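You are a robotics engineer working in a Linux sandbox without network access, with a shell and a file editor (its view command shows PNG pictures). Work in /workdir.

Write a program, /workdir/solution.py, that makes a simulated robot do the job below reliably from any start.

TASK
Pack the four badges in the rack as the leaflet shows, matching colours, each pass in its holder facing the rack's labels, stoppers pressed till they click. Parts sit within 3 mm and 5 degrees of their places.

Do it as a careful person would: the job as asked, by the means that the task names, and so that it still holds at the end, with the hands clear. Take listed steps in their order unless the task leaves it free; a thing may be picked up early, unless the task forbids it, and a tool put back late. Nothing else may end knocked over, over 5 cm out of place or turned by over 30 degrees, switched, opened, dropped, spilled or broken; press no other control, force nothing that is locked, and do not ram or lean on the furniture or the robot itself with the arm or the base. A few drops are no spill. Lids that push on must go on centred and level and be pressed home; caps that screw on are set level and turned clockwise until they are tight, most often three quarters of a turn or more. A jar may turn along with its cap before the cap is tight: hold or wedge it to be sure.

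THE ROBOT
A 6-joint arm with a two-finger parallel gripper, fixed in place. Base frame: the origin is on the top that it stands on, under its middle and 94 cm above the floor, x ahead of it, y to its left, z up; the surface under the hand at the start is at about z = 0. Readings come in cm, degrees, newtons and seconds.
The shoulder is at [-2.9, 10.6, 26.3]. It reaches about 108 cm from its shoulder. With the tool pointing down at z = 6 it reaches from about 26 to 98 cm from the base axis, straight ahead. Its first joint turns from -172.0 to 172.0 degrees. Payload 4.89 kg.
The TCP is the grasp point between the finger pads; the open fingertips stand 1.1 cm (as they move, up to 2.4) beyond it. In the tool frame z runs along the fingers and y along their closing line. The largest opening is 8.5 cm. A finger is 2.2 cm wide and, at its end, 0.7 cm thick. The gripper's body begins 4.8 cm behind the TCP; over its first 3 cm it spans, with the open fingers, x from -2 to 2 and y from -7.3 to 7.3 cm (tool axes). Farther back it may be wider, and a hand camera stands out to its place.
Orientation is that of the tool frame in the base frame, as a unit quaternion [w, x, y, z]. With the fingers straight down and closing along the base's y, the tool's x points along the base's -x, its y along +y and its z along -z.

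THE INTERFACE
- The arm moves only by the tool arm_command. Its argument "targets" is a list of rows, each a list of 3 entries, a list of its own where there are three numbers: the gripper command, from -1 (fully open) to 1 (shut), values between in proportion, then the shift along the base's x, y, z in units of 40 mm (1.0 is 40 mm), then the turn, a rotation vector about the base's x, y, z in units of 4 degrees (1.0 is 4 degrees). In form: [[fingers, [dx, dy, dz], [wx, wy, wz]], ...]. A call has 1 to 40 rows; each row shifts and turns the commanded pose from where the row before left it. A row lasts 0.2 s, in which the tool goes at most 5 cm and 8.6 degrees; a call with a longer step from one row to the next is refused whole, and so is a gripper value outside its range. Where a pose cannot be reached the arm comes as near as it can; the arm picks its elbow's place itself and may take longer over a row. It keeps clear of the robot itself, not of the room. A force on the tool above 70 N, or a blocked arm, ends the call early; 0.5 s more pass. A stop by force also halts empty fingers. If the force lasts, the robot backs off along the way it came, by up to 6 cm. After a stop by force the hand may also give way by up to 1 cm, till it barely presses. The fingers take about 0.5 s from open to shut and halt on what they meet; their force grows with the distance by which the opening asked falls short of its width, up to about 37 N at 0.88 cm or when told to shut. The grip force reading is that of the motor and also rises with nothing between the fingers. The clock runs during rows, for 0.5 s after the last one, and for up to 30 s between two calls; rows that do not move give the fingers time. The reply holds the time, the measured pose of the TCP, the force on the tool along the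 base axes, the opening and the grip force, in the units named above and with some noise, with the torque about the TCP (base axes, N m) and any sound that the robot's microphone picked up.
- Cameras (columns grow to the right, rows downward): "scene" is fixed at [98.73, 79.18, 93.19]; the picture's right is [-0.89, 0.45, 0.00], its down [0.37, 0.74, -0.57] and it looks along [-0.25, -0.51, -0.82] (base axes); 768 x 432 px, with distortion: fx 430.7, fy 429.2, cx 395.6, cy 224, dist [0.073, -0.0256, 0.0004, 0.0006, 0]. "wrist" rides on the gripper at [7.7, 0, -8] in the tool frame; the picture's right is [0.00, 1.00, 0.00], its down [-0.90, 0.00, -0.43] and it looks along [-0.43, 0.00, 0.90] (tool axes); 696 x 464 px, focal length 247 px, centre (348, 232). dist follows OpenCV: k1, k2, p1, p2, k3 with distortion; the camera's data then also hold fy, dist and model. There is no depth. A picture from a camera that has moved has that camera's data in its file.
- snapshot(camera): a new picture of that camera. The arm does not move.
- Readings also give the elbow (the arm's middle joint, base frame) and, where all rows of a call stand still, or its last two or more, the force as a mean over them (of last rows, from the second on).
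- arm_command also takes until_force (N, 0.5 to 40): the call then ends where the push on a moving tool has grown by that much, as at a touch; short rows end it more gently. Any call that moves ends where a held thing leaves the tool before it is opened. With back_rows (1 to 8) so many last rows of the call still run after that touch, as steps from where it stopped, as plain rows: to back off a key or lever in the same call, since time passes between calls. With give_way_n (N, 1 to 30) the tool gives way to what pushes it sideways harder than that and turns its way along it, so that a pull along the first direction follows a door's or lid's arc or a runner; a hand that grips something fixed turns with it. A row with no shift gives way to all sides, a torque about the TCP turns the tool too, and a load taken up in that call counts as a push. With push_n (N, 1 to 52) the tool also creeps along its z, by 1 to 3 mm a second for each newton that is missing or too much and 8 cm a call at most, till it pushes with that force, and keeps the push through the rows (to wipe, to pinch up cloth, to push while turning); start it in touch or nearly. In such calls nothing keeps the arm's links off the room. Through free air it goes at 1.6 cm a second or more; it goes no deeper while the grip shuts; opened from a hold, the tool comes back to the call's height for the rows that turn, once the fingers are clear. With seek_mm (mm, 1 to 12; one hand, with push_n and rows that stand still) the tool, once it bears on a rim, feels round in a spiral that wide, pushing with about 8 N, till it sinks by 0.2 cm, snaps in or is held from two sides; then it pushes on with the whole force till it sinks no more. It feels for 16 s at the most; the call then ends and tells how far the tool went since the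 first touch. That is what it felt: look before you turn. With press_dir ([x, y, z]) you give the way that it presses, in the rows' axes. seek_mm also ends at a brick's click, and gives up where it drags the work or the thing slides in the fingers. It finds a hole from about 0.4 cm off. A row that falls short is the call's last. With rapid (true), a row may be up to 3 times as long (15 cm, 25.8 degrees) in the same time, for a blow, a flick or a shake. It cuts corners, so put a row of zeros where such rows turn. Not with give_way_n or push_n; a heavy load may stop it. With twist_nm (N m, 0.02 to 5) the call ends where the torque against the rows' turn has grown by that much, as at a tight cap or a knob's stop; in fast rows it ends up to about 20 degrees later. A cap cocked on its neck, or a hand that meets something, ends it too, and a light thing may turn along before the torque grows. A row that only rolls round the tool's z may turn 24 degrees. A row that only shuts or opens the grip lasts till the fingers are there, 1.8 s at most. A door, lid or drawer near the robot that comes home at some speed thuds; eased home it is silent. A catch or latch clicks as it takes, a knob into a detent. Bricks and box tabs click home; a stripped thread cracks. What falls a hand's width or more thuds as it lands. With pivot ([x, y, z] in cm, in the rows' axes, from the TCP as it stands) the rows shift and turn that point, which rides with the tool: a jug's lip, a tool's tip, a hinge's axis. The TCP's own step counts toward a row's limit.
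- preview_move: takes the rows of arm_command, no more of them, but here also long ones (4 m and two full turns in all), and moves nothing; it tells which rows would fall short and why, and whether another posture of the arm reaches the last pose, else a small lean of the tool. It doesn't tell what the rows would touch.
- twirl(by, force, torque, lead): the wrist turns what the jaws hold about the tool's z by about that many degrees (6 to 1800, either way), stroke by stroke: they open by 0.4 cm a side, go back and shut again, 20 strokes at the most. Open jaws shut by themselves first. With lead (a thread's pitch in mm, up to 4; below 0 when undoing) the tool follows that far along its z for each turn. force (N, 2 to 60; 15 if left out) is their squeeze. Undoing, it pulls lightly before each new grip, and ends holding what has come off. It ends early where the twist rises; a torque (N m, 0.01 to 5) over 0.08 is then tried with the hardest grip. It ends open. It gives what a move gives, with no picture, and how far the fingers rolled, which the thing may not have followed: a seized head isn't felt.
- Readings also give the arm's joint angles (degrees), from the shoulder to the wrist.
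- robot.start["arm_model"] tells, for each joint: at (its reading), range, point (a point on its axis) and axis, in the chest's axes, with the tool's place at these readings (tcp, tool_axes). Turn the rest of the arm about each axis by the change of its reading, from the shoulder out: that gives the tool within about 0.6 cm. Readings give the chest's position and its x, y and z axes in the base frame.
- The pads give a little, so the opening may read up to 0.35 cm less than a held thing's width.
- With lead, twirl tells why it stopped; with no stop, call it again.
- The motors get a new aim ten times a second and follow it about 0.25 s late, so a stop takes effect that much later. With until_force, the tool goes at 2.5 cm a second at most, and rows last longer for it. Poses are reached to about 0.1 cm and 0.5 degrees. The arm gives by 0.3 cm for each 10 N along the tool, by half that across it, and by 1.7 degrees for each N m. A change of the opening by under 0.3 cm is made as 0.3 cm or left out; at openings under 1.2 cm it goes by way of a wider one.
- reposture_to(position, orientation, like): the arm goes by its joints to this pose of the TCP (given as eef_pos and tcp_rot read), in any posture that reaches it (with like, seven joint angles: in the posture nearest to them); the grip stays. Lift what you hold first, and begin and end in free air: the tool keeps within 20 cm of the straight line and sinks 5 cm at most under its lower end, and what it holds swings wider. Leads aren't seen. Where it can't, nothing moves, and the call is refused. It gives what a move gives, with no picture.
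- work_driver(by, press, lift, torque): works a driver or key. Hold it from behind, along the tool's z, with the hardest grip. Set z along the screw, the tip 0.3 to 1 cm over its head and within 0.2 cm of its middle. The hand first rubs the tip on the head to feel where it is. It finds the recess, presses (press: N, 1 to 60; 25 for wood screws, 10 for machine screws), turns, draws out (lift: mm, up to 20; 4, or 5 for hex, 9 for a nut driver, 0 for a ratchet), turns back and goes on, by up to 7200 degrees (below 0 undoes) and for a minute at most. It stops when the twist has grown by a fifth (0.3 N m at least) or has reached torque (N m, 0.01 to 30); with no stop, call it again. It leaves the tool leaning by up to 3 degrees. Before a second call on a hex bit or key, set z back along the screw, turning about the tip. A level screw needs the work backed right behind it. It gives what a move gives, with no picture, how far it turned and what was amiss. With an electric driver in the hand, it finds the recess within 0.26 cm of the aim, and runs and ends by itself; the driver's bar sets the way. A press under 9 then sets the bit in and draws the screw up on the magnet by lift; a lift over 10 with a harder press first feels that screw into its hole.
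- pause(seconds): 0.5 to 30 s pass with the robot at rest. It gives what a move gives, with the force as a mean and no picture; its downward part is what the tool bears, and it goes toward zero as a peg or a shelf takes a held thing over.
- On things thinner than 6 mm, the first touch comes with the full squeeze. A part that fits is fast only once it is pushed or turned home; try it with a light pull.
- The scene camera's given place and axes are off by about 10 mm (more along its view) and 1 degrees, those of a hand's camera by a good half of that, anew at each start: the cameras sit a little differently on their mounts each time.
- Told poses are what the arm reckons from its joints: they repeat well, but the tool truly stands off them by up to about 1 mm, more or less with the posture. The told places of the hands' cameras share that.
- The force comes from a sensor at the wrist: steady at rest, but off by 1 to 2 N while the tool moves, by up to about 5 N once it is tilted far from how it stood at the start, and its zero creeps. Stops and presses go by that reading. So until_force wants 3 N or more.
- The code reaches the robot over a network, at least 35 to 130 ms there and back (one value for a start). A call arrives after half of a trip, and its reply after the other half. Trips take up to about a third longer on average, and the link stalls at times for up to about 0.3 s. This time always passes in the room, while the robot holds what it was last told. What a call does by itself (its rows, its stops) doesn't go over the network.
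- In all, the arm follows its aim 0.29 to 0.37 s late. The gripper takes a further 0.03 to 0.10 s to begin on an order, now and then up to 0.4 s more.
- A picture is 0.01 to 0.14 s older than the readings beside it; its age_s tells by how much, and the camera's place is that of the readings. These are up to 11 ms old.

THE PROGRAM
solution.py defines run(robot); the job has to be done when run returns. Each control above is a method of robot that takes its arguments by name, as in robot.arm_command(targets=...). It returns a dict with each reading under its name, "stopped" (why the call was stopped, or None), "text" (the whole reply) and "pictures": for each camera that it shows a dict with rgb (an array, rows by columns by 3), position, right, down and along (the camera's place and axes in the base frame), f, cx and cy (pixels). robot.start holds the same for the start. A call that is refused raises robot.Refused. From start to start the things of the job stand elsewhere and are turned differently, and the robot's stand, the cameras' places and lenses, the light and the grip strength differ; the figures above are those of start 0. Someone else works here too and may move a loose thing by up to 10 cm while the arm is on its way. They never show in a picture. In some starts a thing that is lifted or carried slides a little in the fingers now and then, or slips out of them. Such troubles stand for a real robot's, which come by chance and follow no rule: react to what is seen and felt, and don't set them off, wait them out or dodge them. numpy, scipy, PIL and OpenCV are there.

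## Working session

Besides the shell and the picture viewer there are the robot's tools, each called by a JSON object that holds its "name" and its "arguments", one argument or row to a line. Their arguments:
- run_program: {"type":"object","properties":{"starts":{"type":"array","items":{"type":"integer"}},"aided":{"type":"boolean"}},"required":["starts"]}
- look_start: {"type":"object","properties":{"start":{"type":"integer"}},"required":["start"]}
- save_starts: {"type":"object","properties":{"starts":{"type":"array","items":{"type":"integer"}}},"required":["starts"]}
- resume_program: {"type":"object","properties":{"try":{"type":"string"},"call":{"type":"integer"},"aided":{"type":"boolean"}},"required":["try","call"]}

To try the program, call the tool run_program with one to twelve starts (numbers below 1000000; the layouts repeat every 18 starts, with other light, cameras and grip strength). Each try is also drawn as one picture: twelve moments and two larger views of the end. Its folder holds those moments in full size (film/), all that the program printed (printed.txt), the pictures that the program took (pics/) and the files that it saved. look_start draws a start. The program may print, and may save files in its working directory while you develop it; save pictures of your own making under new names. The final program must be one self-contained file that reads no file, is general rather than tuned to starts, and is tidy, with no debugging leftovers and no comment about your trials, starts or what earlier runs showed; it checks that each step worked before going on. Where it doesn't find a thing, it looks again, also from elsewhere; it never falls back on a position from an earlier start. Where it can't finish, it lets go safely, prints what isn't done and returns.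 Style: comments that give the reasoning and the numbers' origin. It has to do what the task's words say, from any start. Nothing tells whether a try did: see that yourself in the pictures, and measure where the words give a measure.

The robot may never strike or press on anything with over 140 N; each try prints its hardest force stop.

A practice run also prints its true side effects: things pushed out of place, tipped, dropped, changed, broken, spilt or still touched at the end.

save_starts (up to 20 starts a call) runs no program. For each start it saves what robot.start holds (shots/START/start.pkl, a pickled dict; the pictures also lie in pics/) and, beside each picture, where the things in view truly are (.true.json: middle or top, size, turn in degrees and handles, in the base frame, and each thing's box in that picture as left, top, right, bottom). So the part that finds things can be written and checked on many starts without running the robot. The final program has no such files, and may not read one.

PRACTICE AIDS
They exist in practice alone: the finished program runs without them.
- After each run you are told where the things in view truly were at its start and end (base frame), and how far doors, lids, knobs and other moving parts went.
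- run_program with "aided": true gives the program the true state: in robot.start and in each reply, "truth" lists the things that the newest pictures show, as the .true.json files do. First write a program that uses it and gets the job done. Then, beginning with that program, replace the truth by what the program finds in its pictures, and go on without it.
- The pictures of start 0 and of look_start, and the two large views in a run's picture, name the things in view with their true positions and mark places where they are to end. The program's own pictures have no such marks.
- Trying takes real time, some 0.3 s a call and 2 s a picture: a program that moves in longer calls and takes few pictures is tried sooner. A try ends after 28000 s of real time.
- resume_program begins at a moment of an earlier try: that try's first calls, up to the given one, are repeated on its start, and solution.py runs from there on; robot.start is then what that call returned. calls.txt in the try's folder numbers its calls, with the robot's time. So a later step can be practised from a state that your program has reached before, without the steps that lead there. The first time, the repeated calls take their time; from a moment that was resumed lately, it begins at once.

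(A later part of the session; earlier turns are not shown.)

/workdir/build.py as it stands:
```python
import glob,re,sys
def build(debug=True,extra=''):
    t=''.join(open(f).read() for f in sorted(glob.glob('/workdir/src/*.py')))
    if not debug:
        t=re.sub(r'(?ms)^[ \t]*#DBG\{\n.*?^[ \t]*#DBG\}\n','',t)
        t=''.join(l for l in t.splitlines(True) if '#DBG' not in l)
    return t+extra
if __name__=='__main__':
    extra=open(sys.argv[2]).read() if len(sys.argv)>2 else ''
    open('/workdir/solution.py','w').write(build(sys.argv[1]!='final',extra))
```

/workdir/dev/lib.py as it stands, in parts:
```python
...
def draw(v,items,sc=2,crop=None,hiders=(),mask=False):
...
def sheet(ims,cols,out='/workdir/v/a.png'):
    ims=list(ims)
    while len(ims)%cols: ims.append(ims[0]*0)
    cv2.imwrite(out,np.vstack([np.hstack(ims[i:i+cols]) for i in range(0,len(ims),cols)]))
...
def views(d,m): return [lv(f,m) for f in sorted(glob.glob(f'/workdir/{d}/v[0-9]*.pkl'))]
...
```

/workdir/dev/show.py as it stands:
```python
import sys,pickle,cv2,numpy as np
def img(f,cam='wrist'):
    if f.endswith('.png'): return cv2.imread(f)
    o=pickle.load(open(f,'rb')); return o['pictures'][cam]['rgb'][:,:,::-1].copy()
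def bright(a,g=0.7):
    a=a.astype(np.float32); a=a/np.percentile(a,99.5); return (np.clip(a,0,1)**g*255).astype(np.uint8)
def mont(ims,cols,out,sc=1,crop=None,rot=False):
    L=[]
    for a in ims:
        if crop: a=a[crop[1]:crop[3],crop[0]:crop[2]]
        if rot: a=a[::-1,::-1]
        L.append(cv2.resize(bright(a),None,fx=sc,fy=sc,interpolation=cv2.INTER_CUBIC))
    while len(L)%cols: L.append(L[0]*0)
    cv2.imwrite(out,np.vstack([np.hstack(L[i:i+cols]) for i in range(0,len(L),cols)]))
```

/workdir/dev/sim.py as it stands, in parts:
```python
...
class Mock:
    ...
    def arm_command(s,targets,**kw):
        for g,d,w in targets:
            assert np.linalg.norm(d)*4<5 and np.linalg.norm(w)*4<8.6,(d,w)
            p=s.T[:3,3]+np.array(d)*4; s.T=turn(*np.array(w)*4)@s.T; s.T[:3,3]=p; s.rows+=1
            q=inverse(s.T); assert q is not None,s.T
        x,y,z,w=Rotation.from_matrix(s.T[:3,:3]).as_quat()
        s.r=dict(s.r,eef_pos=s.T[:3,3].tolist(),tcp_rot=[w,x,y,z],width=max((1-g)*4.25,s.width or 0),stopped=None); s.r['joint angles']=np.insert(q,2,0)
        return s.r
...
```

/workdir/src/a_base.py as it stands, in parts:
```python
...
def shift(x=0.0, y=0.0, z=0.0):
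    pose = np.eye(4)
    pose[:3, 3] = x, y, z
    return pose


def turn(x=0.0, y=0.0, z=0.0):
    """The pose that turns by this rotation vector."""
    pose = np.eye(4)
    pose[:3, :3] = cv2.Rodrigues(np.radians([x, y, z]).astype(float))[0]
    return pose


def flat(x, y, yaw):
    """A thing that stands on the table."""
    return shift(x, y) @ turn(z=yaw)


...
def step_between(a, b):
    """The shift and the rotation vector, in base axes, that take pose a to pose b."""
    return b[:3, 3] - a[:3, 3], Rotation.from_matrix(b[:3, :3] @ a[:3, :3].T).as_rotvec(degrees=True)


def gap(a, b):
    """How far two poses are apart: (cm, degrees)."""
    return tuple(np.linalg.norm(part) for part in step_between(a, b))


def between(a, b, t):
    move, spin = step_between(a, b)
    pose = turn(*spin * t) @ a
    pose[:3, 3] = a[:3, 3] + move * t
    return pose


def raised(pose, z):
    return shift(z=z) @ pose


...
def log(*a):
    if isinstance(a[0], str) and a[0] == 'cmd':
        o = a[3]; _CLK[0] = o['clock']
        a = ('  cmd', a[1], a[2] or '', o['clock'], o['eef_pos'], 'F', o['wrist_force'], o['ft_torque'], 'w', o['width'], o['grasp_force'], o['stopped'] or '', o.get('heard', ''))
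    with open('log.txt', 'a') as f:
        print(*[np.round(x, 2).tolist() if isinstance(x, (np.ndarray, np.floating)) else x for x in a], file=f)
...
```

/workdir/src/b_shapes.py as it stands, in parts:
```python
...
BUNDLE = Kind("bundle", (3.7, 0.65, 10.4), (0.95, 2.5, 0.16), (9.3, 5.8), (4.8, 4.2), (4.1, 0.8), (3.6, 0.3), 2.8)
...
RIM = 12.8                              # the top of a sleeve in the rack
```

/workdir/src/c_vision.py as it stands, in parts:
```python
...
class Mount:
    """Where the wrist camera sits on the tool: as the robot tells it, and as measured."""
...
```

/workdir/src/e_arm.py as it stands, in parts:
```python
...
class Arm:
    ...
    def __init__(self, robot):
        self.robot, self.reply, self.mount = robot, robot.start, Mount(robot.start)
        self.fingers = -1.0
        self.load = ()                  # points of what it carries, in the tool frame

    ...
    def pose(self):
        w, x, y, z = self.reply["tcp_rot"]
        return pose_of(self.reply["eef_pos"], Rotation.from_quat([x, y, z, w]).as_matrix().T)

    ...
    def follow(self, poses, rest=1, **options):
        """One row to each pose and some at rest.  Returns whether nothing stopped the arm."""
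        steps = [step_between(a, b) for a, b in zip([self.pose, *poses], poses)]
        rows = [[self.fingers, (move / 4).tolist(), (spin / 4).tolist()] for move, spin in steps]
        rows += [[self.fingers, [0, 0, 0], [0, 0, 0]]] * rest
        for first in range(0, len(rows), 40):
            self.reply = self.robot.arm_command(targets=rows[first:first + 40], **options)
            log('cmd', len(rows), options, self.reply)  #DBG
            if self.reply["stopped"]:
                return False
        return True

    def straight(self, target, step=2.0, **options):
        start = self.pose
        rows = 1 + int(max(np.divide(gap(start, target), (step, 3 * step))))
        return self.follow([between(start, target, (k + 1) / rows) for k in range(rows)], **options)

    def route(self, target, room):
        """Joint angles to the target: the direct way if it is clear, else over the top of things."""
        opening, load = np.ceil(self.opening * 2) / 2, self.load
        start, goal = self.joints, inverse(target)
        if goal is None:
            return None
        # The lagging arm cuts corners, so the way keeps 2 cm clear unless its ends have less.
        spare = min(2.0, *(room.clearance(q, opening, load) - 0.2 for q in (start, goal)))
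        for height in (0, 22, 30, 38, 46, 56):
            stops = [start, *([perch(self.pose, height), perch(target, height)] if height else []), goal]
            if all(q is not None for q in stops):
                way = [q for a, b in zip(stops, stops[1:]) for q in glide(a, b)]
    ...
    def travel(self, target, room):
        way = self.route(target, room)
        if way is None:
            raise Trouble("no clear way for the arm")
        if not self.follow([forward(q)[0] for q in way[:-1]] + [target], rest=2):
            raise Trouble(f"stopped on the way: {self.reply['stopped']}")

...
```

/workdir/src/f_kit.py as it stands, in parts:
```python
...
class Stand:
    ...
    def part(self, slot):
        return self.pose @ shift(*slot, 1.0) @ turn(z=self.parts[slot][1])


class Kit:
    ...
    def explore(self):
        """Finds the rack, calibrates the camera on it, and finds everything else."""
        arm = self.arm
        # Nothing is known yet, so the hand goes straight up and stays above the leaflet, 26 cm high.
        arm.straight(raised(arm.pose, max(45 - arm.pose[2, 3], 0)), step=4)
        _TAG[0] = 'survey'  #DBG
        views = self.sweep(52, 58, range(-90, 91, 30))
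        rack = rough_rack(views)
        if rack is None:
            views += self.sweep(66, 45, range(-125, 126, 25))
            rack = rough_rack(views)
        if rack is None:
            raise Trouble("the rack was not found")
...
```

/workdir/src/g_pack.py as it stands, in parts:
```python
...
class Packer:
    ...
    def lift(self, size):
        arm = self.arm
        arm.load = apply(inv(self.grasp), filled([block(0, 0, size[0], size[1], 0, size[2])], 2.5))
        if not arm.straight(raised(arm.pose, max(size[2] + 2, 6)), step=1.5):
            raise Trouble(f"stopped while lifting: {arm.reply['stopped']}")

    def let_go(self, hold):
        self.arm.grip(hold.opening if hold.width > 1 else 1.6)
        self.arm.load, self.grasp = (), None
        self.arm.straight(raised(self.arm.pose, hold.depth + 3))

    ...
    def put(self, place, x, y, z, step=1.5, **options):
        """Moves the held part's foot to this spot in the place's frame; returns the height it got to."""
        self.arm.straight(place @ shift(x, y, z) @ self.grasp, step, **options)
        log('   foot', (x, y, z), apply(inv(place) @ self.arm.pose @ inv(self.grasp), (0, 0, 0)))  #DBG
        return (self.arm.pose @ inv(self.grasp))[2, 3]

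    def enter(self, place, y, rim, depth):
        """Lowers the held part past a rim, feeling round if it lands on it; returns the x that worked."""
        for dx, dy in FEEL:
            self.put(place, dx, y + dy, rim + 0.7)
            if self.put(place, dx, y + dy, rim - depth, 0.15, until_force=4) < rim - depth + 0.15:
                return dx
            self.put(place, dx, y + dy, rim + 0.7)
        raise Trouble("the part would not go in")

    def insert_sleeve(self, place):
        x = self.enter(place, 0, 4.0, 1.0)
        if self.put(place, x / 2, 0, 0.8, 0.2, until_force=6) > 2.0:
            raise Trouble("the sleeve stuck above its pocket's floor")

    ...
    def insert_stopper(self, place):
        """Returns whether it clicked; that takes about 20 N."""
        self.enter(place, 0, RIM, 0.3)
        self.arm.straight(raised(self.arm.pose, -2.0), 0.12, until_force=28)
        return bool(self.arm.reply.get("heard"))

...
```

```bash
cd /workdir; grep -v "^  cmd" runs/016_start4/log.txt | grep -v "^look" | cut -c1-200 | head -70; grep -A40 "^rack" runs/016_start4/log.txt | cut -c1-220 | head -16
```

```text
high calibration [44.93, -19.85, -0.01] 0.83 [7.32, -0.13, -8.76]
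labels [1.54, 0.09] [[0.74, -1.43, -1.01], [0.19, -0.34, -1.59], [-0.38, 0.43, -0.89], [-0.66, -0.64, -1.62]]
leaflet [2.74, -27.83, -0.74] [0.64, 0.54, 0.14, 0.14, 0.15]
stand sleeve [85.43, -15.85, 156.0] 0.46
stand bundle [11.93, -34.85, 164.0] 0.32
stand pass [31.43, -34.85, 0.0] 0.43
low calibration [44.96, -19.85, 0.11] 0.84 [7.27, -0.09, -8.74]
leaflet [2.67, -27.85, -0.62] [0.61, 0.25, 0.24, 0.14, 0.14]
  stopper? [48.8, -32.8, 167.99] 0.84 0.9 [-0.04, 0.08, 0.17]
  stopper? [59.62, -36.07, 159.8] 0.83 0.75 [-0.03, 0.05, 0.21]
  stopper? [85.08, -37.72, 130.88] 0.8 0.57 [-0.02, 0.05, 0.12]
  stopper? [44.57, -84.92, 90.28] 0.78 0.36 [-0.05, 0.07, -2.86]
  stopper? [44.56, -81.72, 90.2] 0.76 0.39 [-0.03, 0.12, -2.93]
  stopper? [72.57, -34.44, 36.43] 0.7 0.85 [-0.03, 0.05, 0.16]
  stopper? [44.55, -79.88, 90.27] 0.63 0.22 [-0.03, 0.13, -2.94]
  stopper? [61.9, -24.03, -1.09] 0.62 0.11 [-0.03, 0.05, -0.52]
  stopper? [36.38, -80.36, 90.14] 0.59 0.0 [-0.01, 0.03, -0.31]
  stopper? [51.43, -23.99, 0.33] 0.59 0.07 [-0.02, 0.04, -0.55]
  stopper? [60.33, -34.08, 159.68] 0.58 0.13 [0.01, -0.01, -0.2]
  stopper? [53.81, -23.97, 0.27] 0.57 0.03 [-0.01, 0.04, -0.55]
  stopper? [49.45, -23.99, 0.37] 0.57 0.02 [-0.02, 0.04, -0.56]
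  stopper? [59.69, -23.99, -1.02] 0.57 0.06 [-0.02, 0.04, -0.55]
TRUE stopper sleeve stopper off [-0.02, 0.1, 0.05] yaw 0.0 tilt 0 [0.0, 1.7]
TRUE stopper sleeve stopper off [-0.12, 0.09, 0.05] yaw 0.2 tilt 0 [0.0, 1.7]
TRUE stopper sleeve stopper off [-0.07, -0.14, 0.05] yaw 179.6 tilt 0 [0.0, 1.7]
TRUE stopper sleeve stopper off [-0.07, 0.03, 0.05] yaw -179.9 tilt 0 [0.0, 1.7]
stand sleeve [85.93, -15.85, 156.0] 0.5
studied sleeve [85.71, -15.77, 157.0] [0.78, 0.5, 0.44]
TRUE (None, 0) clear badge sleeve off [-0.14, 0.01, 0.0] yaw -180.0 tilt 0 [1.0, 12.6]
TRUE (None, 0) clear badge sleeve off [-0.11, 0.02, 0.0] yaw -180.0 tilt 0 [1.0, 12.6]
TRUE (None, 0) clear badge sleeve off [-0.08, -0.03, 0.0] yaw -180.0 tilt 0 [1.0, 12.6]
TRUE (None, 0) clear badge sleeve off [-0.05, -0.01, 0.0] yaw -180.0 tilt 0 [1.0, 12.6]
== take sleeve (5.3, 3.8) (None, 0) pocket 0 lean 0.0
stand check [-0.08, -0.02, -0.05] 0.83
TRUE to take clear badge sleeve off [0.02, 0.01, 0.0] yaw -179.9 tilt 0 [1.0, 12.6]
TRUE gripped clear badge sleeve off [-0.07, -0.04, 0.0] yaw -179.9 tilt 0 [1.0, 12.6]
TRUE carried clear badge sleeve off [-0.07, -0.0, 0.0] yaw -179.8 tilt 0 [15.3, 26.9]
rack [-0.0, -0.03, -0.03] 0.72
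   foot (0, 0, 4.7) [-0.06, -0.07, 4.67]
   foot (0, 0, 3.0) [-0.09, -0.02, 3.64]
   foot (0, 0, 4.7) [0.11, -0.05, 4.73]
   foot (0.3, 0, 4.7) [0.31, 0.02, 4.61]
   foot (0.3, 0, 3.0) [0.11, -0.01, 3.7]
   foot (0.3, 0, 4.7) [0.41, -0.02, 4.77]
   foot (-0.3, 0, 4.7) [-0.21, 0.14, 4.68]
   foot (-0.3, 0, 3.0) [-0.29, -0.06, 3.88]
   foot (-0.3, 0, 4.7) [-0.34, 0.04, 4.68]
   foot (0, 0.2, 4.7) [0.05, 0.21, 4.67]
   foot (0, 0.2, 3.0) [0.02, 0.11, 3.62]
   foot (0, 0.2, 4.7) [-0.0, 0.23, 4.75]
   foot (0, -0.2, 4.7) [-0.01, -0.17, 4.71]
   foot (0, -0.2, 3.0) [-0.02, 0.0, 3.65]
   foot (0, -0.2, 4.7) [-0.01, -0.4, 4.75]
   foot (0.6, 0, 4.7) [0.63, -0.02, 4.7]
   foot (0.6, 0, 3.0) [0.63, -0.01, 3.96]
   foot (0.6, 0, 4.7) [0.53, 0.02, 4.67]
   foot (-0.6, 0, 4.7) [-0.52, 0.05, 4.74]
   foot (-0.6, 0, 3.0) [-0.64, -0.03, 3.99]
   foot (-0.6, 0, 4.7) [-0.49, -0.03, 4.69]
   foot (1.0, 0, 4.7) [0.99, 0.04, 4.71]
   foot (1.0, 0, 3.0) [0.97, 0.05, 4.01]
   foot (1.0, 0, 4.7) [0.9, -0.07, 4.68]
   foot (-1.0, 0, 4.7) [-0.99, -0.08, 4.67]
   foot (-1.0, 0, 3.0) [-0.96, 0.06, 4.01]
   foot (-1.0, 0, 4.7) [-1.01, -0.03, 4.71]
TROUBLE the part would not go in
cpu 14.737596346
rack [-0.0, -0.03, -0.03] 0.72
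  cmd 9  97.2 [60.58, -19.84, 16.39] F [-0.3, 0.0, 0.6] [0.01, -0.04, 0.02] w 2.09 32.0  
   foot (0, 0, 4.7) [-0.06, -0.07, 4.67]
  cmd 13 {'until_force': 4} 99.9 [60.59, -19.86, 15.36] F [0.0, -0.7, 0.9] [-0.02, -0.08, -0.02] w 2.09 32.2 stopped in row 11: the force on the tool changed by as much as was asked; the commanded pose now lies on the ro
   foot (0, 0, 3.0) [-0.09, -0.02, 3.64]
  cmd 2  101.1 [60.51, -19.81, 16.45] F [0.1, 0.3, -0.4] [-0.03, 0.01, 0.01] w 2.09 33.1  
   foot (0, 0, 4.7) [0.11, -0.05, 4.73]
  cmd 2  102.2 [60.31, -19.88, 16.33] F [-0.6, 0.1, -0.2] [-0.01, -0.09, 0.0] w 2.09 32.7  
   foot (0.3, 0, 4.7) [0.31, 0.02, 4.61]
  cmd 12 {'until_force': 4} 104.7 [60.39, -19.85, 15.42] F [0.8, 0.0, 0.0] [0.0, -0.08, 0.02] w 2.09 32.5 stopped in row 9: the force on the tool changed by as much as was asked; the commanded pose now lies on the row's 
   foot (0.3, 0, 3.0) [0.11, -0.01, 3.7]
  cmd 2  105.8 [60.11, -19.84, 16.49] F [-0.1, 0.1, -0.3] [-0.01, -0.02, 0.0] w 2.09 32.6  
   foot (0.3, 0, 4.7) [0.41, -0.02, 4.77]
  cmd 2  106.9 [60.83, -19.93, 16.4] F [-1.1, 0.4, -0.2] [-0.04, -0.14, -0.02] w 2.09 32.9  
   foot (-0.3, 0, 4.7) [-0.21, 0.14, 4.68]
  cmd 13 {'until_force': 4} 109.3 [60.91, -19.85, 15.6] F [-0.8, 0.1, 0.7] [0.01, -0.07, 0.03] w 2.09 32.5 stopped in row 9: the force on the tool changed by as much as was asked; the commanded pose now lies on the row's
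```

```bash
cd /workdir; grep -m1 "stopped in row" runs/016_start4/log.txt; grep -h "stopped" runs/0*/log.txt runs/0*/printed.txt 2>/dev/null | grep -v "as much as was asked" | cut -c1-400 | head -5; sed -n 1,38p dev/arm0.py | head -50; grep "^  cmd" runs/016_start4/log.txt | sed -n 22,36p | cut -c1-150
```

```text
  cmd 13 {'until_force': 4} 99.9 [60.59, -19.86, 15.36] F [0.0, -0.7, 0.9] [-0.02, -0.08, -0.02] w 2.09 32.2 stopped in row 11: the force on the tool changed by as much as was asked; the commanded pose now lies on the row's line, as far along as the tool got 
dict_keys(['stopped', 'text', 'clock', 'eef_pos', 'tcp_rot', 'wrist_force', 'ft_torque', 'width', 'grasp_force', 'joint angles', 'elbow', 'chest position', 'chest axes', 'truth', 'pictures', 'arm_model'])
dict_keys(['stopped', 'text', 'clock', 'eef_pos', 'tcp_rot', 'wrist_force', 'ft_torque', 'width', 'grasp_force', 'joint angles', 'elbow', "joints allow a turn about the tool's z of", 'chest position', 'chest axes', 'truth', 'pictures']) dict_keys([])
goto [ 93.17 -14.77   8.5 ] -> [92.1, -14.25, 10.58] stopped in row 1: the force on the tool passed its limit at 76 N (the readings are from after the stop); the commanded pose is now the measured one [-18.3, 64.0, 0.0, 41.1, 105.6, 89.8, 4.8] [1.7, -0.7, 8.8] 8.93 89.1
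{'stopped': None, 'text': 'would fall short: row 1 (row 1: joint 3 at its end (1 is at the shoulder); short by 32.2 cm and 0.0 degrees; no clear posture reaches the last pose from here)', 'would fall short': 'row 1 (row 1: joint 3 at its end (1 is at the shoulder); short by 32.2 cm and 0.0 degrees; no clear posture reaches the last pose from here)', 'pictures': {}}
 [ 69.07 -29.75   5.  ] [70.04, -29.01, 9.57] F [-1.5, 0.1, 2.4] [0.17, 0.04, 0.12] w 8.51 0.1 stopped in row 7: the force on the tool passed its limit at 70 N (the readings are from after the stop); the commanded pose is now the measured one {'heard': 'snap', 'stops so far': '1, the hardest at 70 N', 'stopped in row 7': 'the force on the tool passed its limit at 70 N (the readings are from after 
import numpy as np, cv2, pickle
from scipy.spatial.transform import Rotation as Rot
_a=np.radians(25.45)
CR=np.array([[0,1,0],[-np.cos(_a),0,-np.sin(_a)],[-np.sin(_a),0,np.cos(_a)]]); CT=np.array([7.7,0,-7.96])
def rz(d): return Rot.from_euler('z',d,degrees=True).as_matrix()
def down(yaw,lean=0): return rz(yaw)@Rot.from_euler('y',-lean,degrees=True).as_matrix()@np.diag([-1.,1,-1])
def tip(w): return 1.1+np.sqrt(5.715**2-(w/2-0.49)**2)-4.30-0.1*(1-w/8.5)
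class A:
    def __init__(s,r):
        s.r=r; s.g=-1; s.o=r.start; s.look()
    def look(s,name=None,sync=True):
        o=s.r.snapshot(camera='wrist'); p=o['pictures']['wrist']
        R=Rot.from_matrix(np.array([p['right'],p['down'],p['along']]).T@CR).as_matrix(); P=np.array(p['position'])-R@CT
        if name:
            o['width']=s.o['width']; pickle.dump(o,open(name+'.pkl','wb'))
            print('look',name,np.round(P,2),np.round(P-s.p,2))
        if sync: s.p,s.R=P,R
        return o
    def go(s,p=None,R=None,v=4.0,w=8.0,still=1,tag='',**kw):
        p=s.p if p is None else np.array(p,float); R=s.R if R is None else R
        d=p-s.p; rv=Rot.from_matrix(R@s.R.T).as_rotvec(degrees=True)
        n=int(max(1,np.ceil(np.linalg.norm(d)/v),np.ceil(np.linalg.norm(rv)/w)))
        rows=[[s.g,(d/n/4).tolist(),(rv/n/4).tolist()]]*n+[[s.g,[0,0,0],[0,0,0]]]*still
        s.p,s.R=p,R
        while rows:
            s.o=s.r.arm_command(targets=rows[:40],**kw); rows=rows[40:]
            if s.o['stopped']:
                s.p=np.array(s.o['eef_pos']); q=s.o['tcp_rot']; s.R=Rot.from_quat(list(q[1:])+[q[0]]).as_matrix(); break
        s.rep(tag,p)
    def rep(s,tag,p=None):
        o=s.o; ex={k:v for k,v in o.items() if k not in ('stopped','text','clock','eef_pos','tcp_rot','wrist_force','ft_torque','width','grasp_force','joint angles','elbow',"joints allow a turn about the tool's z of",'chest position','chest axes','truth','pictures')}
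        if tag or o['stopped'] or ex: print(tag,None if p is None else np.round(p,2),o['eef_pos'],'F',o['wrist_force'],o['ft_torque'],'w',o['width'],o['grasp_force'],o['stopped'] or '',ex or '')
    def z(s,z,**kw): s.go([s.p[0],s.p[1],z],**kw)
    def grip(s,w,tag=''):
        s.g=float(np.clip(1-2*w/8.5,-1,1)); s.o=s.r.arm_command(targets=[[s.g,[0,0,0],[0,0,0]]]*2); s.rep(tag)
def tr(o,name):
    for t in o.get('truth',[]):
        if name in t['name']: print('   ',t['name'],t['centre'],t['yaw'],t['tilt'],t['foot_top_z'])
  cmd 12 {'until_force': 5} 88.0 [79.44, -17.19, 12.7] F [-0.1, -0.3, 0.6] [0.04, -0.03, 0.0] w 4.52 0.0  
  cmd 2  89.3 [79.44, -17.19, 12.72] F [-0.4, 0.1, 1.5] [-0.04, -0.07, 0.01] w 2.13 33.0  
  cmd 11  92.4 [79.44, -17.19, 26.27] F [0.0, -0.3, -0.5] [0.04, 0.0, 0.0] w 2.09 32.8  
  cmd 7  94.6 [60.56, -19.88, 27.02] F [0.5, 0.1, -0.2] [0.0, 0.07, 0.01] w 2.09 33.2  
  cmd 9  97.2 [60.58, -19.84, 16.39] F [-0.3, 0.0, 0.6] [0.01, -0.04, 0.02] w 2.09 32.0  
  cmd 13 {'until_force': 4} 99.9 [60.59, -19.86, 15.36] F [0.0, -0.7, 0.9] [-0.02, -0.08, -0.02] w 2.09 32.2 stopped in row 11: the force on the tool 
  cmd 2  101.1 [60.51, -19.81, 16.45] F [0.1, 0.3, -0.4] [-0.03, 0.01, 0.01] w 2.09 33.1  
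  cmd 2  102.2 [60.31, -19.88, 16.33] F [-0.6, 0.1, -0.2] [-0.01, -0.09, 0.0] w 2.09 32.7  
  cmd 12 {'until_force': 4} 104.7 [60.39, -19.85, 15.42] F [0.8, 0.0, 0.0] [0.0, -0.08, 0.02] w 2.09 32.5 stopped in row 9: the force on the tool chan
  cmd 2  105.8 [60.11, -19.84, 16.49] F [-0.1, 0.1, -0.3] [-0.01, -0.02, 0.0] w 2.09 32.6  
  cmd 2  106.9 [60.83, -19.93, 16.4] F [-1.1, 0.4, -0.2] [-0.04, -0.14, -0.02] w 2.09 32.9  
  cmd 13 {'until_force': 4} 109.3 [60.91, -19.85, 15.6] F [-0.8, 0.1, 0.7] [0.01, -0.07, 0.03] w 2.09 32.5 stopped in row 9: the force on the tool cha
  cmd 2  110.4 [60.89, -19.85, 16.4] F [-0.6, 0.3, -0.2] [-0.04, -0.1, 0.0] w 2.09 32.8  
  cmd 2  111.5 [60.5, -20.02, 16.39] F [-0.1, -0.1, -0.4] [0.04, -0.02, -0.01] w 2.09 33.0  
  cmd 13 {'until_force': 4} 114.2 [60.6, -20.04, 15.34] F [-0.7, 0.7, -0.1] [0.06, -0.09, 0.0] w 2.09 33.0 stopped in row 10: the force on the tool ch
```

```bash
cd /workdir; python - <<'E'
t=open('src/e_arm.py').read()
t=t.replace("""        self.fingers = -1.0
""","""        self.fingers, self.aim = -1.0, self.pose    # as commanded; each row counts from the aim
""")
t=t.replace("""        steps = [step_between(a, b) for a, b in zip([self.pose, *poses], poses)]
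""","""        steps = [step_between(a, b) for a, b in zip([self.aim, *poses], poses)]
""")
t=t.replace("""            if self.reply["stopped"]:
                return False
        return True

    def straight(self, target, step=2.0, **options):
        start = self.pose
        rows = 1 + int(max(np.divide(gap(start, target), (step, 3 * step))))
        return self.follow([between(start, target, (k + 1) / rows) for k in range(rows)], **options)
""","""            if self.reply["stopped"]:
                self.aim = self.pose
                return False
        self.aim = poses[-1] if poses else self.aim
        log('      lag', *step_between(self.aim, self.pose))  #DBG
        return True

    def straight(self, target, step=2.0, **options):
        start = self.aim
        rows = 1 + int(max(np.divide(gap(start, target), (step, 3 * step))))
        if self.follow([between(start, target, (k + 1) / rows) for k in range(rows)], **options):
            return True
        if "on the row's line" in self.reply["stopped"]:    # a touch leaves the aim abreast of the tool
            way = step_between(start, target)[0]
            self.aim = between(start, target, step_between(start, self.pose)[0] @ way / (way @ way))
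        return False

    def rise(self, height, step=2.0, **options):
        return self.straight(raised(self.aim, height), step, **options)
""")
open('src/e_arm.py','w').write(t)
t=open('src/g_pack.py').read()
t=t.replace("arm.straight(raised(arm.pose, max(size[2] + 2, 6)), step=1.5)","arm.rise(max(size[2] + 2, 6), step=1.5)")
t=t.replace("self.arm.straight(raised(self.arm.pose, hold.depth + 3))","self.arm.rise(hold.depth + 3)")
t=t.replace("self.arm.straight(raised(self.arm.pose, -2.0), 0.12, until_force=28)","self.arm.rise(-2.0, 0.12, until_force=28)")
t=t.replace('''    def enter(self, place, y, rim, depth):''','''    def enter(self, place, y, rim, depth, firm=4):''')
t=t.replace('''            if self.put(place, dx, y + dy, rim - depth, 0.15, until_force=4) < rim - depth + 0.15:
                return dx
''','''            foot = self.put(place, dx, y + dy, rim - depth, 0.15, until_force=4)
            if rim - depth + 0.15 <= foot < rim - 0.15:     # in the rim's chamfer, which will centre it
                foot = self.put(place, dx, y + dy, rim - depth - 0.3, 0.15, until_force=firm)
            if foot < rim - depth + 0.15:
                return dx
''')
t=t.replace("x = self.enter(place, 0, 4.0, 1.0)","x = self.enter(place, 0, 4.0, 1.0, firm=15)")
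t=t.replace("self.put(place, x / 2, 0, 0.8, 0.2, until_force=6) > 2.0","self.put(place, x / 2, 0, 0.6, 0.2, until_force=12) > 1.6")
t=t.replace("self.enter(place, 0, RIM, 0.3)","self.enter(place, 0, RIM, 0.35, firm=10)")
open('src/g_pack.py','w').write(t)
t=open('src/f_kit.py').read()
t=t.replace("arm.straight(raised(arm.pose, max(45 - arm.pose[2, 3], 0)), step=4)","arm.rise(max(45 - arm.pose[2, 3], 0), step=4)")
open('src/f_kit.py','w').write(t)
t=open('src/a_base.py').read()
t=t.replace("o['stopped'] or ''","(o['stopped'] or '').replace('the force on the tool changed by as much as was asked; the commanded pose now lies on the row\\'s line, as far along as the tool got', 'touch')")
open('src/a_base.py','w').write(t)
E
python build.py dbg
```

```text
(no output)
```

{"name": "run_program", "arguments": {
  "starts": [4],
  "aided": true
}}

```text
start 4: the program ran to its end; ended at 234 s after 116 calls; force stops 0; side effects: none; picture: runs/017_start4/film.png
truly, at the start (base frame, cm): clear badge sleeve middle [92.2, -14.4, 6.8], turned 157.0 degrees; orange lanyard bundle middle [15.7, -40.4, 6.2], turned 166.0 degrees; visitor pass middle [27.7, -32.0, 5.3], turned -180.0 degrees; clear badge sleeve middle [82.4, -10.2, 6.8], turned 157.0 degrees; black lanyard bundle middle [17.8, -32.2, 6.2], turned 166.0 degrees; staff pass middle [27.7, -38.0, 5.3], turned -180.0 degrees; clear badge sleeve middle [89.2, -21.4, 6.8], turned 157.0 degrees; blue lanyard bundle middle [6.4, -38.0, 6.2], turned 166.0 degrees; contractor pass middle [35.3, -32.0, 5.3], turned -180.0 degrees; clear badge sleeve middle [79.4, -17.2, 6.8], turned 157.0 degrees; green lanyard bundle middle [8.5, -29.8, 6.2], turned 166.0 degrees; press pass middle [35.3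, -37.8, 5.3], turned -180.0 degrees; sleeve stopper middle [59.7, -36.2, 0.9], turned -20.0 degrees; sleeve stopper middle [85.1, -37.8, 0.9], turned 131.0 degrees; sleeve stopper middle [72.6, -34.6, 0.9], turned 36.0 degrees; sleeve stopper middle [48.8, -32.9, 0.9], turned -12.0 degrees
truly, at the end (base frame, cm): clear badge sleeve middle [29.4, -19.8, 7.0], turned 180.0 degrees; orange lanyard bundle middle [15.7, -40.4, 6.2], turned 166.0 degrees; visitor pass middle [27.7, -32.0, 5.3], turned -180.0 degrees; clear badge sleeve middle [50.2, -19.9, 7.0], turned 180.0 degrees; black lanyard bundle middle [17.8, -32.2, 6.2], turned 166.0 degrees; staff pass middle [27.7, -38.0, 5.3], turned -180.0 degrees; clear badge sleeve middle [39.8, -19.9, 7.0], turned 180.0 degrees; blue lanyard bundle middle [6.4, -38.0, 6.2], turned 166.0 degrees; contractor pass middle [35.3, -32.0, 5.3], turned -180.0 degrees; clear badge sleeve middle [60.5, -19.9, 7.0], turned 180.0 degrees; green lanyard bundle middle [8.5, -29.8, 6.2], turned 166.0 degrees; press pass middle [35.3, -37.8, 5.3], turned -180.0 degrees; sleeve stopper middle [59.7, -36.2, 0.9], turned -20.0 degrees; sleeve stopper middle [85.1, -37.8, 0.9], turned 131.0 degrees; sleeve stopper middle [72.6, -34.6, 0.9], turned 36.0 degrees; sleeve stopper middle [48.8, -32.9, 0.9], turned -12.0 degrees
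Not done: a bundle's colour could not be seen
```

```bash
cd /workdir; L=runs/017_start4/log.txt; grep -E "TRUE (gripped|carried|placed)|foot|^rack|^stand|^stud|mark|^look.*study" $L | cut -c1-130 | tail -48; python - <<'E'
import re,numpy as np
a=np.array([[float(x) for x in re.findall(r'-?\d+\.\d+',l)] for l in open('/workdir/runs/017_start4/log.txt') if 'lag' in l])
print(a.mean(0).round(2),a.std(0).round(2),np.abs(a).max(0))
E
```

```text
TRUE carried clear badge sleeve off [-0.03, -0.04, -0.01] yaw -179.9 tilt 0 [15.5, 27.1]
rack [0.0, -0.03, 0.03] 0.74
   foot (0, 0, 4.7) [0.08, -0.15, 4.94]
   foot (0, 0, 3.0) [0.03, -0.04, 3.26]
   foot (0, 0, 2.7) [0.02, -0.04, 2.99]
   foot (0.0, 0, 0.6) [0.03, -0.02, 1.19]
TRUE placed clear badge sleeve off [0.05, 0.05, 0.0] yaw 179.9 tilt 0 [1.2, 12.8]
stand check [0.0, 0.02, 0.04] 0.83
TRUE gripped clear badge sleeve off [-0.07, 0.04, 0.0] yaw -179.7 tilt 1 [1.0, 12.6]
TRUE carried clear badge sleeve off [-0.06, 0.09, 0.02] yaw -179.7 tilt 1 [15.6, 27.2]
rack [-0.03, -0.0, -0.31] 0.69
   foot (0, 0, 4.7) [-0.07, -0.18, 4.99]
   foot (0, 0, 3.0) [-0.05, -0.19, 3.35]
   foot (0, 0, 2.7) [-0.04, -0.17, 3.02]
   foot (0.0, 0, 0.6) [-0.03, -0.13, 1.22]
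TRUE placed clear badge sleeve off [-0.07, -0.01, 0.0] yaw -179.8 tilt 0 [1.2, 12.8]
stand check [-0.01, 0.02, 0.02] 0.92
TRUE gripped clear badge sleeve off [-0.0, 0.07, 0.0] yaw -179.6 tilt 1 [1.0, 12.6]
TRUE carried clear badge sleeve off [-0.07, 0.0, -0.0] yaw -179.8 tilt 1 [15.7, 27.3]
rack [0.01, 0.04, 0.26] 0.63
   foot (0, 0, 4.7) [-0.03, -0.19, 5.08]
   foot (0, 0, 3.0) [-0.03, -0.13, 3.39]
   foot (0, 0, 2.7) [-0.03, -0.11, 3.13]
   foot (0.0, 0, 0.6) [-0.05, -0.06, 1.21]
TRUE placed clear badge sleeve off [-0.06, 0.04, 0.0] yaw 179.9 tilt 0 [1.2, 12.8]
stand check [0.01, -0.01, -0.07] 0.95
TRUE gripped clear badge sleeve off [-0.04, 0.02, 0.0] yaw -179.7 tilt 1 [1.0, 12.6]
TRUE carried clear badge sleeve off [-0.1, 0.06, -0.01] yaw -179.9 tilt 0 [15.7, 27.3]
rack [-0.0, -0.03, -0.1] 0.59
   foot (0, 0, 4.7) [0.09, -0.19, 5.15]
   foot (0, 0, 3.0) [0.04, -0.15, 3.49]
   foot (0, 0, 2.7) [0.02, -0.12, 3.15]
   foot (0, 0, 4.7) [0.06, -0.17, 5.13]
   foot (0.3, 0, 4.7) [0.34, -0.18, 5.12]
   foot (0.3, 0, 3.0) [0.3, -0.18, 3.92]
   foot (0.3, 0, 4.7) [0.32, -0.2, 4.73]
   foot (-0.3, 0, 4.7) [-0.27, -0.19, 4.71]
   foot (-0.3, 0, 3.0) [-0.28, -0.17, 3.86]
   foot (-0.3, 0, 4.7) [-0.28, -0.12, 4.7]
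   foot (0, 0.2, 4.7) [0.04, 0.04, 4.7]
   foot (0, 0.2, 3.0) [0.04, 0.01, 3.01]
   foot (0.0, 0, 0.6) [0.02, -0.11, 1.23]
TRUE placed clear badge sleeve off [-0.06, -0.07, 0.0] yaw -180.0 tilt 0 [1.2, 12.8]
look 33 study bundle [12.4, -51.84, 23.57]
look 34 study bundle [14.42, -36.19, 29.83]
stand bundle [11.92, -35.36, 164.0] 0.37
studied bundle [12.03, -35.07, 164.84] [0.63, 0.63, 0.49]
  mark (-4.8, -4.2) 1 0.6800000071525574
[-0.03  0.11  0.27  0.08 -0.02 -0.22] [0.04 0.05 0.17 0.18 0.11 0.14] [0.11 0.2  0.63 0.34 0.26 0.55]
```

```bash
cd /workdir; L=runs/017_start4/log.txt; grep -E "^  cmd|lag" $L | awk '/cmd/{if(c)print c; c=$2" "$3$4" "($0~/touch/?"TOUCH":"")} /lag/{print c, $0; c=""}' | tr -s ' ' | head -60 | cut -c1-90
```

```text
5 1.7[31.36, lag [-0.01, 0.02, 0.07] [0.0, 0.0, 0.0]
26 7.7[5.98, lag [-0.02, -0.04, 0.02] [0.23, 0.11, -0.23]
9 10.3[32.01, lag [0.01, 0.01, 0.05] [0.14, -0.08, -0.2]
9 13.0[51.0, lag [-0.03, 0.07, 0.04] [0.2, 0.11, -0.16]
9 15.6[58.01, lag [0.01, 0.05, 0.03] [0.16, 0.0, -0.16]
9 18.3[51.02, lag [-0.01, 0.04, 0.08] [0.02, 0.26, -0.51]
9 20.9[31.96, lag [-0.04, 0.02, 0.02] [0.14, 0.08, -0.49]
9 23.6[6.0, lag [-0.0, 0.04, 0.06] [0.11, 0.0, -0.23]
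30 31.2[45.16, lag [-0.04, 0.02, 0.05] [0.23, -0.11, -0.05]
15 35.1[45.18, lag [-0.02, 0.04, 0.13] [0.16, 0.0, -0.29]
15 38.9[45.14, lag [-0.06, 0.09, 0.15] [0.11, 0.12, -0.17]
15 42.8[45.09, lag [-0.11, 0.06, 0.25] [-0.0, 0.16, 0.03]
7 50.8[37.86, lag [-0.06, 0.06, 0.2] [-0.0, 0.0, -0.1]
14 54.4[37.85, lag [-0.07, 0.03, 0.14] [-0.22, 0.13, 0.08]
15 58.4[37.84, lag [-0.08, 0.03, 0.15] [0.16, -0.01, -0.1]
14 62.0[37.89, lag [-0.03, 0.07, 0.24] [-0.01, -0.11, -0.03]
18 72.9[87.57, lag [-0.05, 0.1, 0.19] [0.02, -0.09, -0.21]
27 79.3[83.19, lag [-0.03, 0.09, 0.26] [0.06, 0.13, 0.05]
2 81.2[83.2, lag [-0.02, 0.1, 0.26] [0.07, 0.13, -0.04]
14 84.8[79.32, lag [-0.07, 0.13, 0.25] [-0.22, 0.05, -0.26]
3 86.3[79.34, lag [-0.08, 0.11, 0.26] [-0.14, -0.09, -0.29]
12 {'until_force':5} lag [-0.07, 0.11, 0.2] [-0.14, -0.09, -0.29]
2 90.7[79.35, lag [-0.07, 0.11, 0.22] [-0.22, 0.05, -0.29]
11 93.8[79.33, lag [-0.09, 0.14, 0.26] [-0.14, -0.09, -0.29]
7 96.0[60.38, lag [-0.07, 0.1, 0.21] [-0.11, 0.16, -0.22]
9 98.7[60.4, lag [-0.05, 0.17, 0.24] [-0.11, 0.16, -0.25]
13 {'until_force':4} lag [-0.02, 0.09, 0.26] [-0.23, 0.05, -0.25]
3 {'until_force':15} lag [-0.01, 0.09, 0.29] [-0.23, 0.05, -0.25]
12 {'until_force':12} lag [-0.05, 0.09, 0.59] [-0.34, -0.07, -0.25]
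2 108.2[60.4, lag [-0.05, 0.08, 0.6] [-0.34, -0.07, -0.25]
4 109.7[60.37, lag [-0.08, 0.14, 0.29] [-0.0, 0.16, -0.25]
2 111.0[60.36, lag [-0.09, 0.14, 0.27] [-0.0, 0.16, -0.25]
9 113.6[82.31, lag [-0.08, 0.18, 0.27] [0.34, -0.07, -0.29]
3 115.1[82.34, lag [-0.04, 0.17, 0.28] [0.34, -0.07, -0.33]
12 {'until_force':5} lag [-0.02, 0.19, 0.29] [0.34, -0.07, -0.33]
2 119.5[82.35, lag [-0.03, 0.18, 0.3] [0.34, -0.07, -0.33]
11 122.6[82.34, lag [-0.04, 0.17, 0.28] [0.34, -0.07, -0.33]
12 125.7[50.04, lag [-0.02, 0.16, 0.28] [-0.0, -0.07, -0.48]
9 128.4[50.09, lag [0.06, 0.18, 0.29] [-0.0, -0.07, -0.17]
13 {'until_force':4} lag [0.04, 0.19, 0.35] [-0.0, -0.07, -0.17]
4 {'until_force':15} lag [0.03, 0.17, 0.32] [-0.0, -0.07, -0.17]
12 {'until_force':12} lag [0.04, 0.13, 0.62] [-0.0, 0.05, -0.17]
2 138.6[50.07, lag [0.04, 0.13, 0.63] [-0.0, -0.07, -0.17]
4 140.1[50.04, lag [0.01, 0.19, 0.33] [-0.0, -0.07, -0.17]
2 141.3[50.04, lag [0.01, 0.2, 0.33] [-0.0, 0.05, -0.17]
15 145.1[89.18, lag [0.01, 0.2, 0.36] [0.02, 0.11, -0.44]
3 146.6[89.13, lag [-0.04, 0.16, 0.32] [0.02, 0.11, -0.46]
12 {'until_force':5} lag [-0.06, 0.19, 0.34] [0.02, 0.11, -0.46]
2 151.3[89.11, lag [-0.06, 0.19, 0.36] [0.0, 0.0, -0.46]
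11 154.3[89.16, lag [-0.01, 0.17, 0.34] [0.02, 0.11, -0.46]
17 158.5[39.58, lag [-0.02, 0.15, 0.4] [0.23, -0.23, -0.06]
9 161.2[39.59, lag [-0.02, 0.14, 0.38] [0.23, -0.23, -0.55]
13 {'until_force':4} lag [-0.02, 0.11, 0.39] [0.11, -0.23, -0.43]
3 {'until_force':15} lag [-0.02, 0.09, 0.43] [0.11, -0.23, -0.43]
12 {'until_force':12} lag [-0.0, 0.09, 0.61] [-0.11, -0.23, -0.43]
2 170.8[39.61, lag [-0.0, 0.09, 0.62] [-0.11, -0.23, -0.32]
4 172.3[39.62, lag [0.01, 0.14, 0.41] [0.23, 0.0, -0.32]
2 173.6[39.62, lag [0.01, 0.14, 0.4] [0.23, 0.0, -0.32]
18 177.9[92.02, lag [-0.11, 0.14, 0.4] [0.07, -0.25, 0.01]
3 179.4[92.1, lag [-0.03, 0.09, 0.39] [0.09, -0.14, -0.28]
```

```bash
cd /workdir; cat > dev/x2.py <<'E'

def run(robot):
    def go(tag, rows):
        o = robot.arm_command(targets=rows + [[-1, [0, 0, 0], [0, 0, 0]]] * 2); p = np.array(o['eef_pos']); print(tag, (p - P[0]).round(2), o['tcp_rot']); P[0] = p
    P = [np.array(robot.start['eef_pos'])]
    go('up', [[-1, [0, 0, 0.5], [0, 0, 0]]] * 4)
    go('tiny .004 x36 = .576', [[-1, [0, 0, 0.004], [0, 0, 0]]] * 36)
    go('zigzag = .576', [[-1, [0, 0, 0.104], [0, 0, 0]], [-1, [0, 0, -0.096], [0, 0, 0]]] * 18)
    go('roll + tiny = .576', [[-1, [0, 0, 0.004], [0, 0, 0.5]]] * 36)
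    go('roll + tiny = .2', [[-1, [0, 0, 0.0014], [0, 0, -0.5]]] * 36)
    go('x + tiny = .2', [[-1, [0.05, 0, 0.0014], [0, 0, 0]]] * 36)
    for k in range(3): go('roll', [[-1, [0, 0, 0], [0, 0, 1.7 * (-1) ** k]]] * 13)
    for k in range(3): go('rest', [])
E
python build.py dbg dev/x2.py
```

```text
(no output)
```

{"name": "run_program", "arguments": {
  "starts": [4]
}}

```text
start 4: the program ran to its end; ended at 58 s after 12 calls; force stops 0; side effects: none; picture: runs/018_start4/film.png
truly, at the start (base frame, cm): clear badge sleeve middle [92.2, -14.4, 6.8], turned 157.0 degrees; orange lanyard bundle middle [15.7, -40.4, 6.2], turned 166.0 degrees; visitor pass middle [27.7, -32.0, 5.3], turned -180.0 degrees; clear badge sleeve middle [82.4, -10.2, 6.8], turned 157.0 degrees; black lanyard bundle middle [17.8, -32.2, 6.2], turned 166.0 degrees; staff pass middle [27.7, -38.0, 5.3], turned -180.0 degrees; clear badge sleeve middle [89.2, -21.4, 6.8], turned 157.0 degrees; blue lanyard bundle middle [6.4, -38.0, 6.2], turned 166.0 degrees; contractor pass middle [35.3, -32.0, 5.3], turned -180.0 degrees; clear badge sleeve middle [79.4, -17.2, 6.8], turned 157.0 degrees; green lanyard bundle middle [8.5, -29.8, 6.2], turned 166.0 degrees; press pass middle [35.3, -37.8, 5.3], turned -180.0 degrees; sleeve stopper middle [59.7, -36.2, 0.9], turned -20.0 degrees; sleeve stopper middle [85.1, -37.8, 0.9], turned 131.0 degrees; sleeve stopper middle [72.6, -34.6, 0.9], turned 36.0 degrees; sleeve stopper middle [48.8, -32.9, 0.9], turned -12.0 degrees
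truly, at the end (base frame, cm): clear badge sleeve middle [92.2, -14.4, 6.8], turned 157.0 degrees; orange lanyard bundle middle [15.7, -40.4, 6.2], turned 166.0 degrees; visitor pass middle [27.7, -32.0, 5.3], turned -180.0 degrees; clear badge sleeve middle [82.4, -10.2, 6.8], turned 157.0 degrees; black lanyard bundle middle [17.8, -32.2, 6.2], turned 166.0 degrees; staff pass middle [27.7, -38.0, 5.3], turned -180.0 degrees; clear badge sleeve middle [89.2, -21.4, 6.8], turned 157.0 degrees; blue lanyard bundle middle [6.4, -38.0, 6.2], turned 166.0 degrees; contractor pass middle [35.3, -32.0, 5.3], turned -180.0 degrees; clear badge sleeve middle [79.4, -17.2, 6.8], turned 157.0 degrees; green lanyard bundle middle [8.5, -29.8, 6.2], turned 166.0 degrees; press pass middle [35.3, -37.8, 5.3], turned -180.0 degrees; sleeve stopper middle [59.7, -36.2, 0.9], turned -20.0 degrees; sleeve stopper middle [85.1, -37.8, 0.9], turned 131.0 degrees; sleeve stopper middle [72.6, -34.6, 0.9], turned 36.0 degrees; sleeve stopper middle [48.8, -32.9, 0.9], turned -12.0 degrees
up [-0.01  0.01  8.02] [0.0, 0.0, 1.0, 0.0]
tiny .004 x36 = .576 [0.   0.01 0.66] [0.0, 0.0, 1.0, 0.0]
zigzag = .576 [-0.01  0.03  0.76] [0.0, 0.0, 1.0, 0.0]
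roll + tiny = .576 [ 0.01 -0.04  0.74] [0.0, -0.588, 0.809, 0.0]
roll + tiny = .2 [-0.02 -0.02  0.31] [-0.001, 0.001, 1.0, -0.001]
x + tiny = .2 [7.19 0.06 0.4 ] [-0.001, 0.001, 1.0, -0.001]
roll [ 0.01  0.01 -0.02] [0.0, -0.697, 0.717, 0.0]
roll [0.   0.01 0.07] [0.0, 0.0, 1.0, -0.002]
roll [-0.02 -0.03 -0.03] [0.0, -0.697, 0.717, 0.0]
rest [0. 0. 0.] [0.0, -0.697, 0.717, 0.0]
rest [0. 0. 0.] [0.0, -0.697, 0.717, 0.0]
rest [0. 0. 0.] [0.0, -0.697, 0.717, 0.0]
```

```bash
cd /workdir; python - <<'E'
t=open('src/e_arm.py').read()
t=t.replace("""        steps = [step_between(a, b) for a, b in zip([self.aim, *poses], poses)]
        rows = [[self.fingers, (move / 4).tolist(), (spin / 4).tolist()] for move, spin in steps]
        rows += [[self.fingers, [0, 0, 0], [0, 0, 0]]] * rest
""","""        rows = []
        for pose in poses:
            # The robot rounds each row to 0.01 cm; unless the aim does too, the errors add up.
            move, spin = (part.round(2) for part in step_between(self.aim, pose))
            rows.append([self.fingers, (move / 4).tolist(), (spin / 4).tolist()])
            self.aim = shift(*self.aim[:3, 3] + move) @ turn(*spin) @ shift(*-self.aim[:3, 3]) @ self.aim
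        rows += [[self.fingers, [0, 0, 0], [0, 0, 0]]] * rest
""")
t=t.replace("        self.aim = poses[-1] if poses else self.aim\n","")
t=t.replace("""        way = self.route(target, room)
        if way is None:
            raise""","""        self.aim = between(self.aim, self.pose, 0.5)    # takes up what touches have left unknown
        way = self.route(target, room)
        if way is None:
            raise""")
open('src/e_arm.py','w').write(t)
E
cd dev; python - <<'E'
from lib import *
m=Mount(start(4)); V=views('runs/017_start4',m); m.true=V[-1].saved; m.margin=5
T=flat(12.03,-35.07,164.84)
sheet([draw(v,[(BUNDLE.stand,T)],1.2) for v in V[33:35]],2)
E
```

```text
(no output)
```

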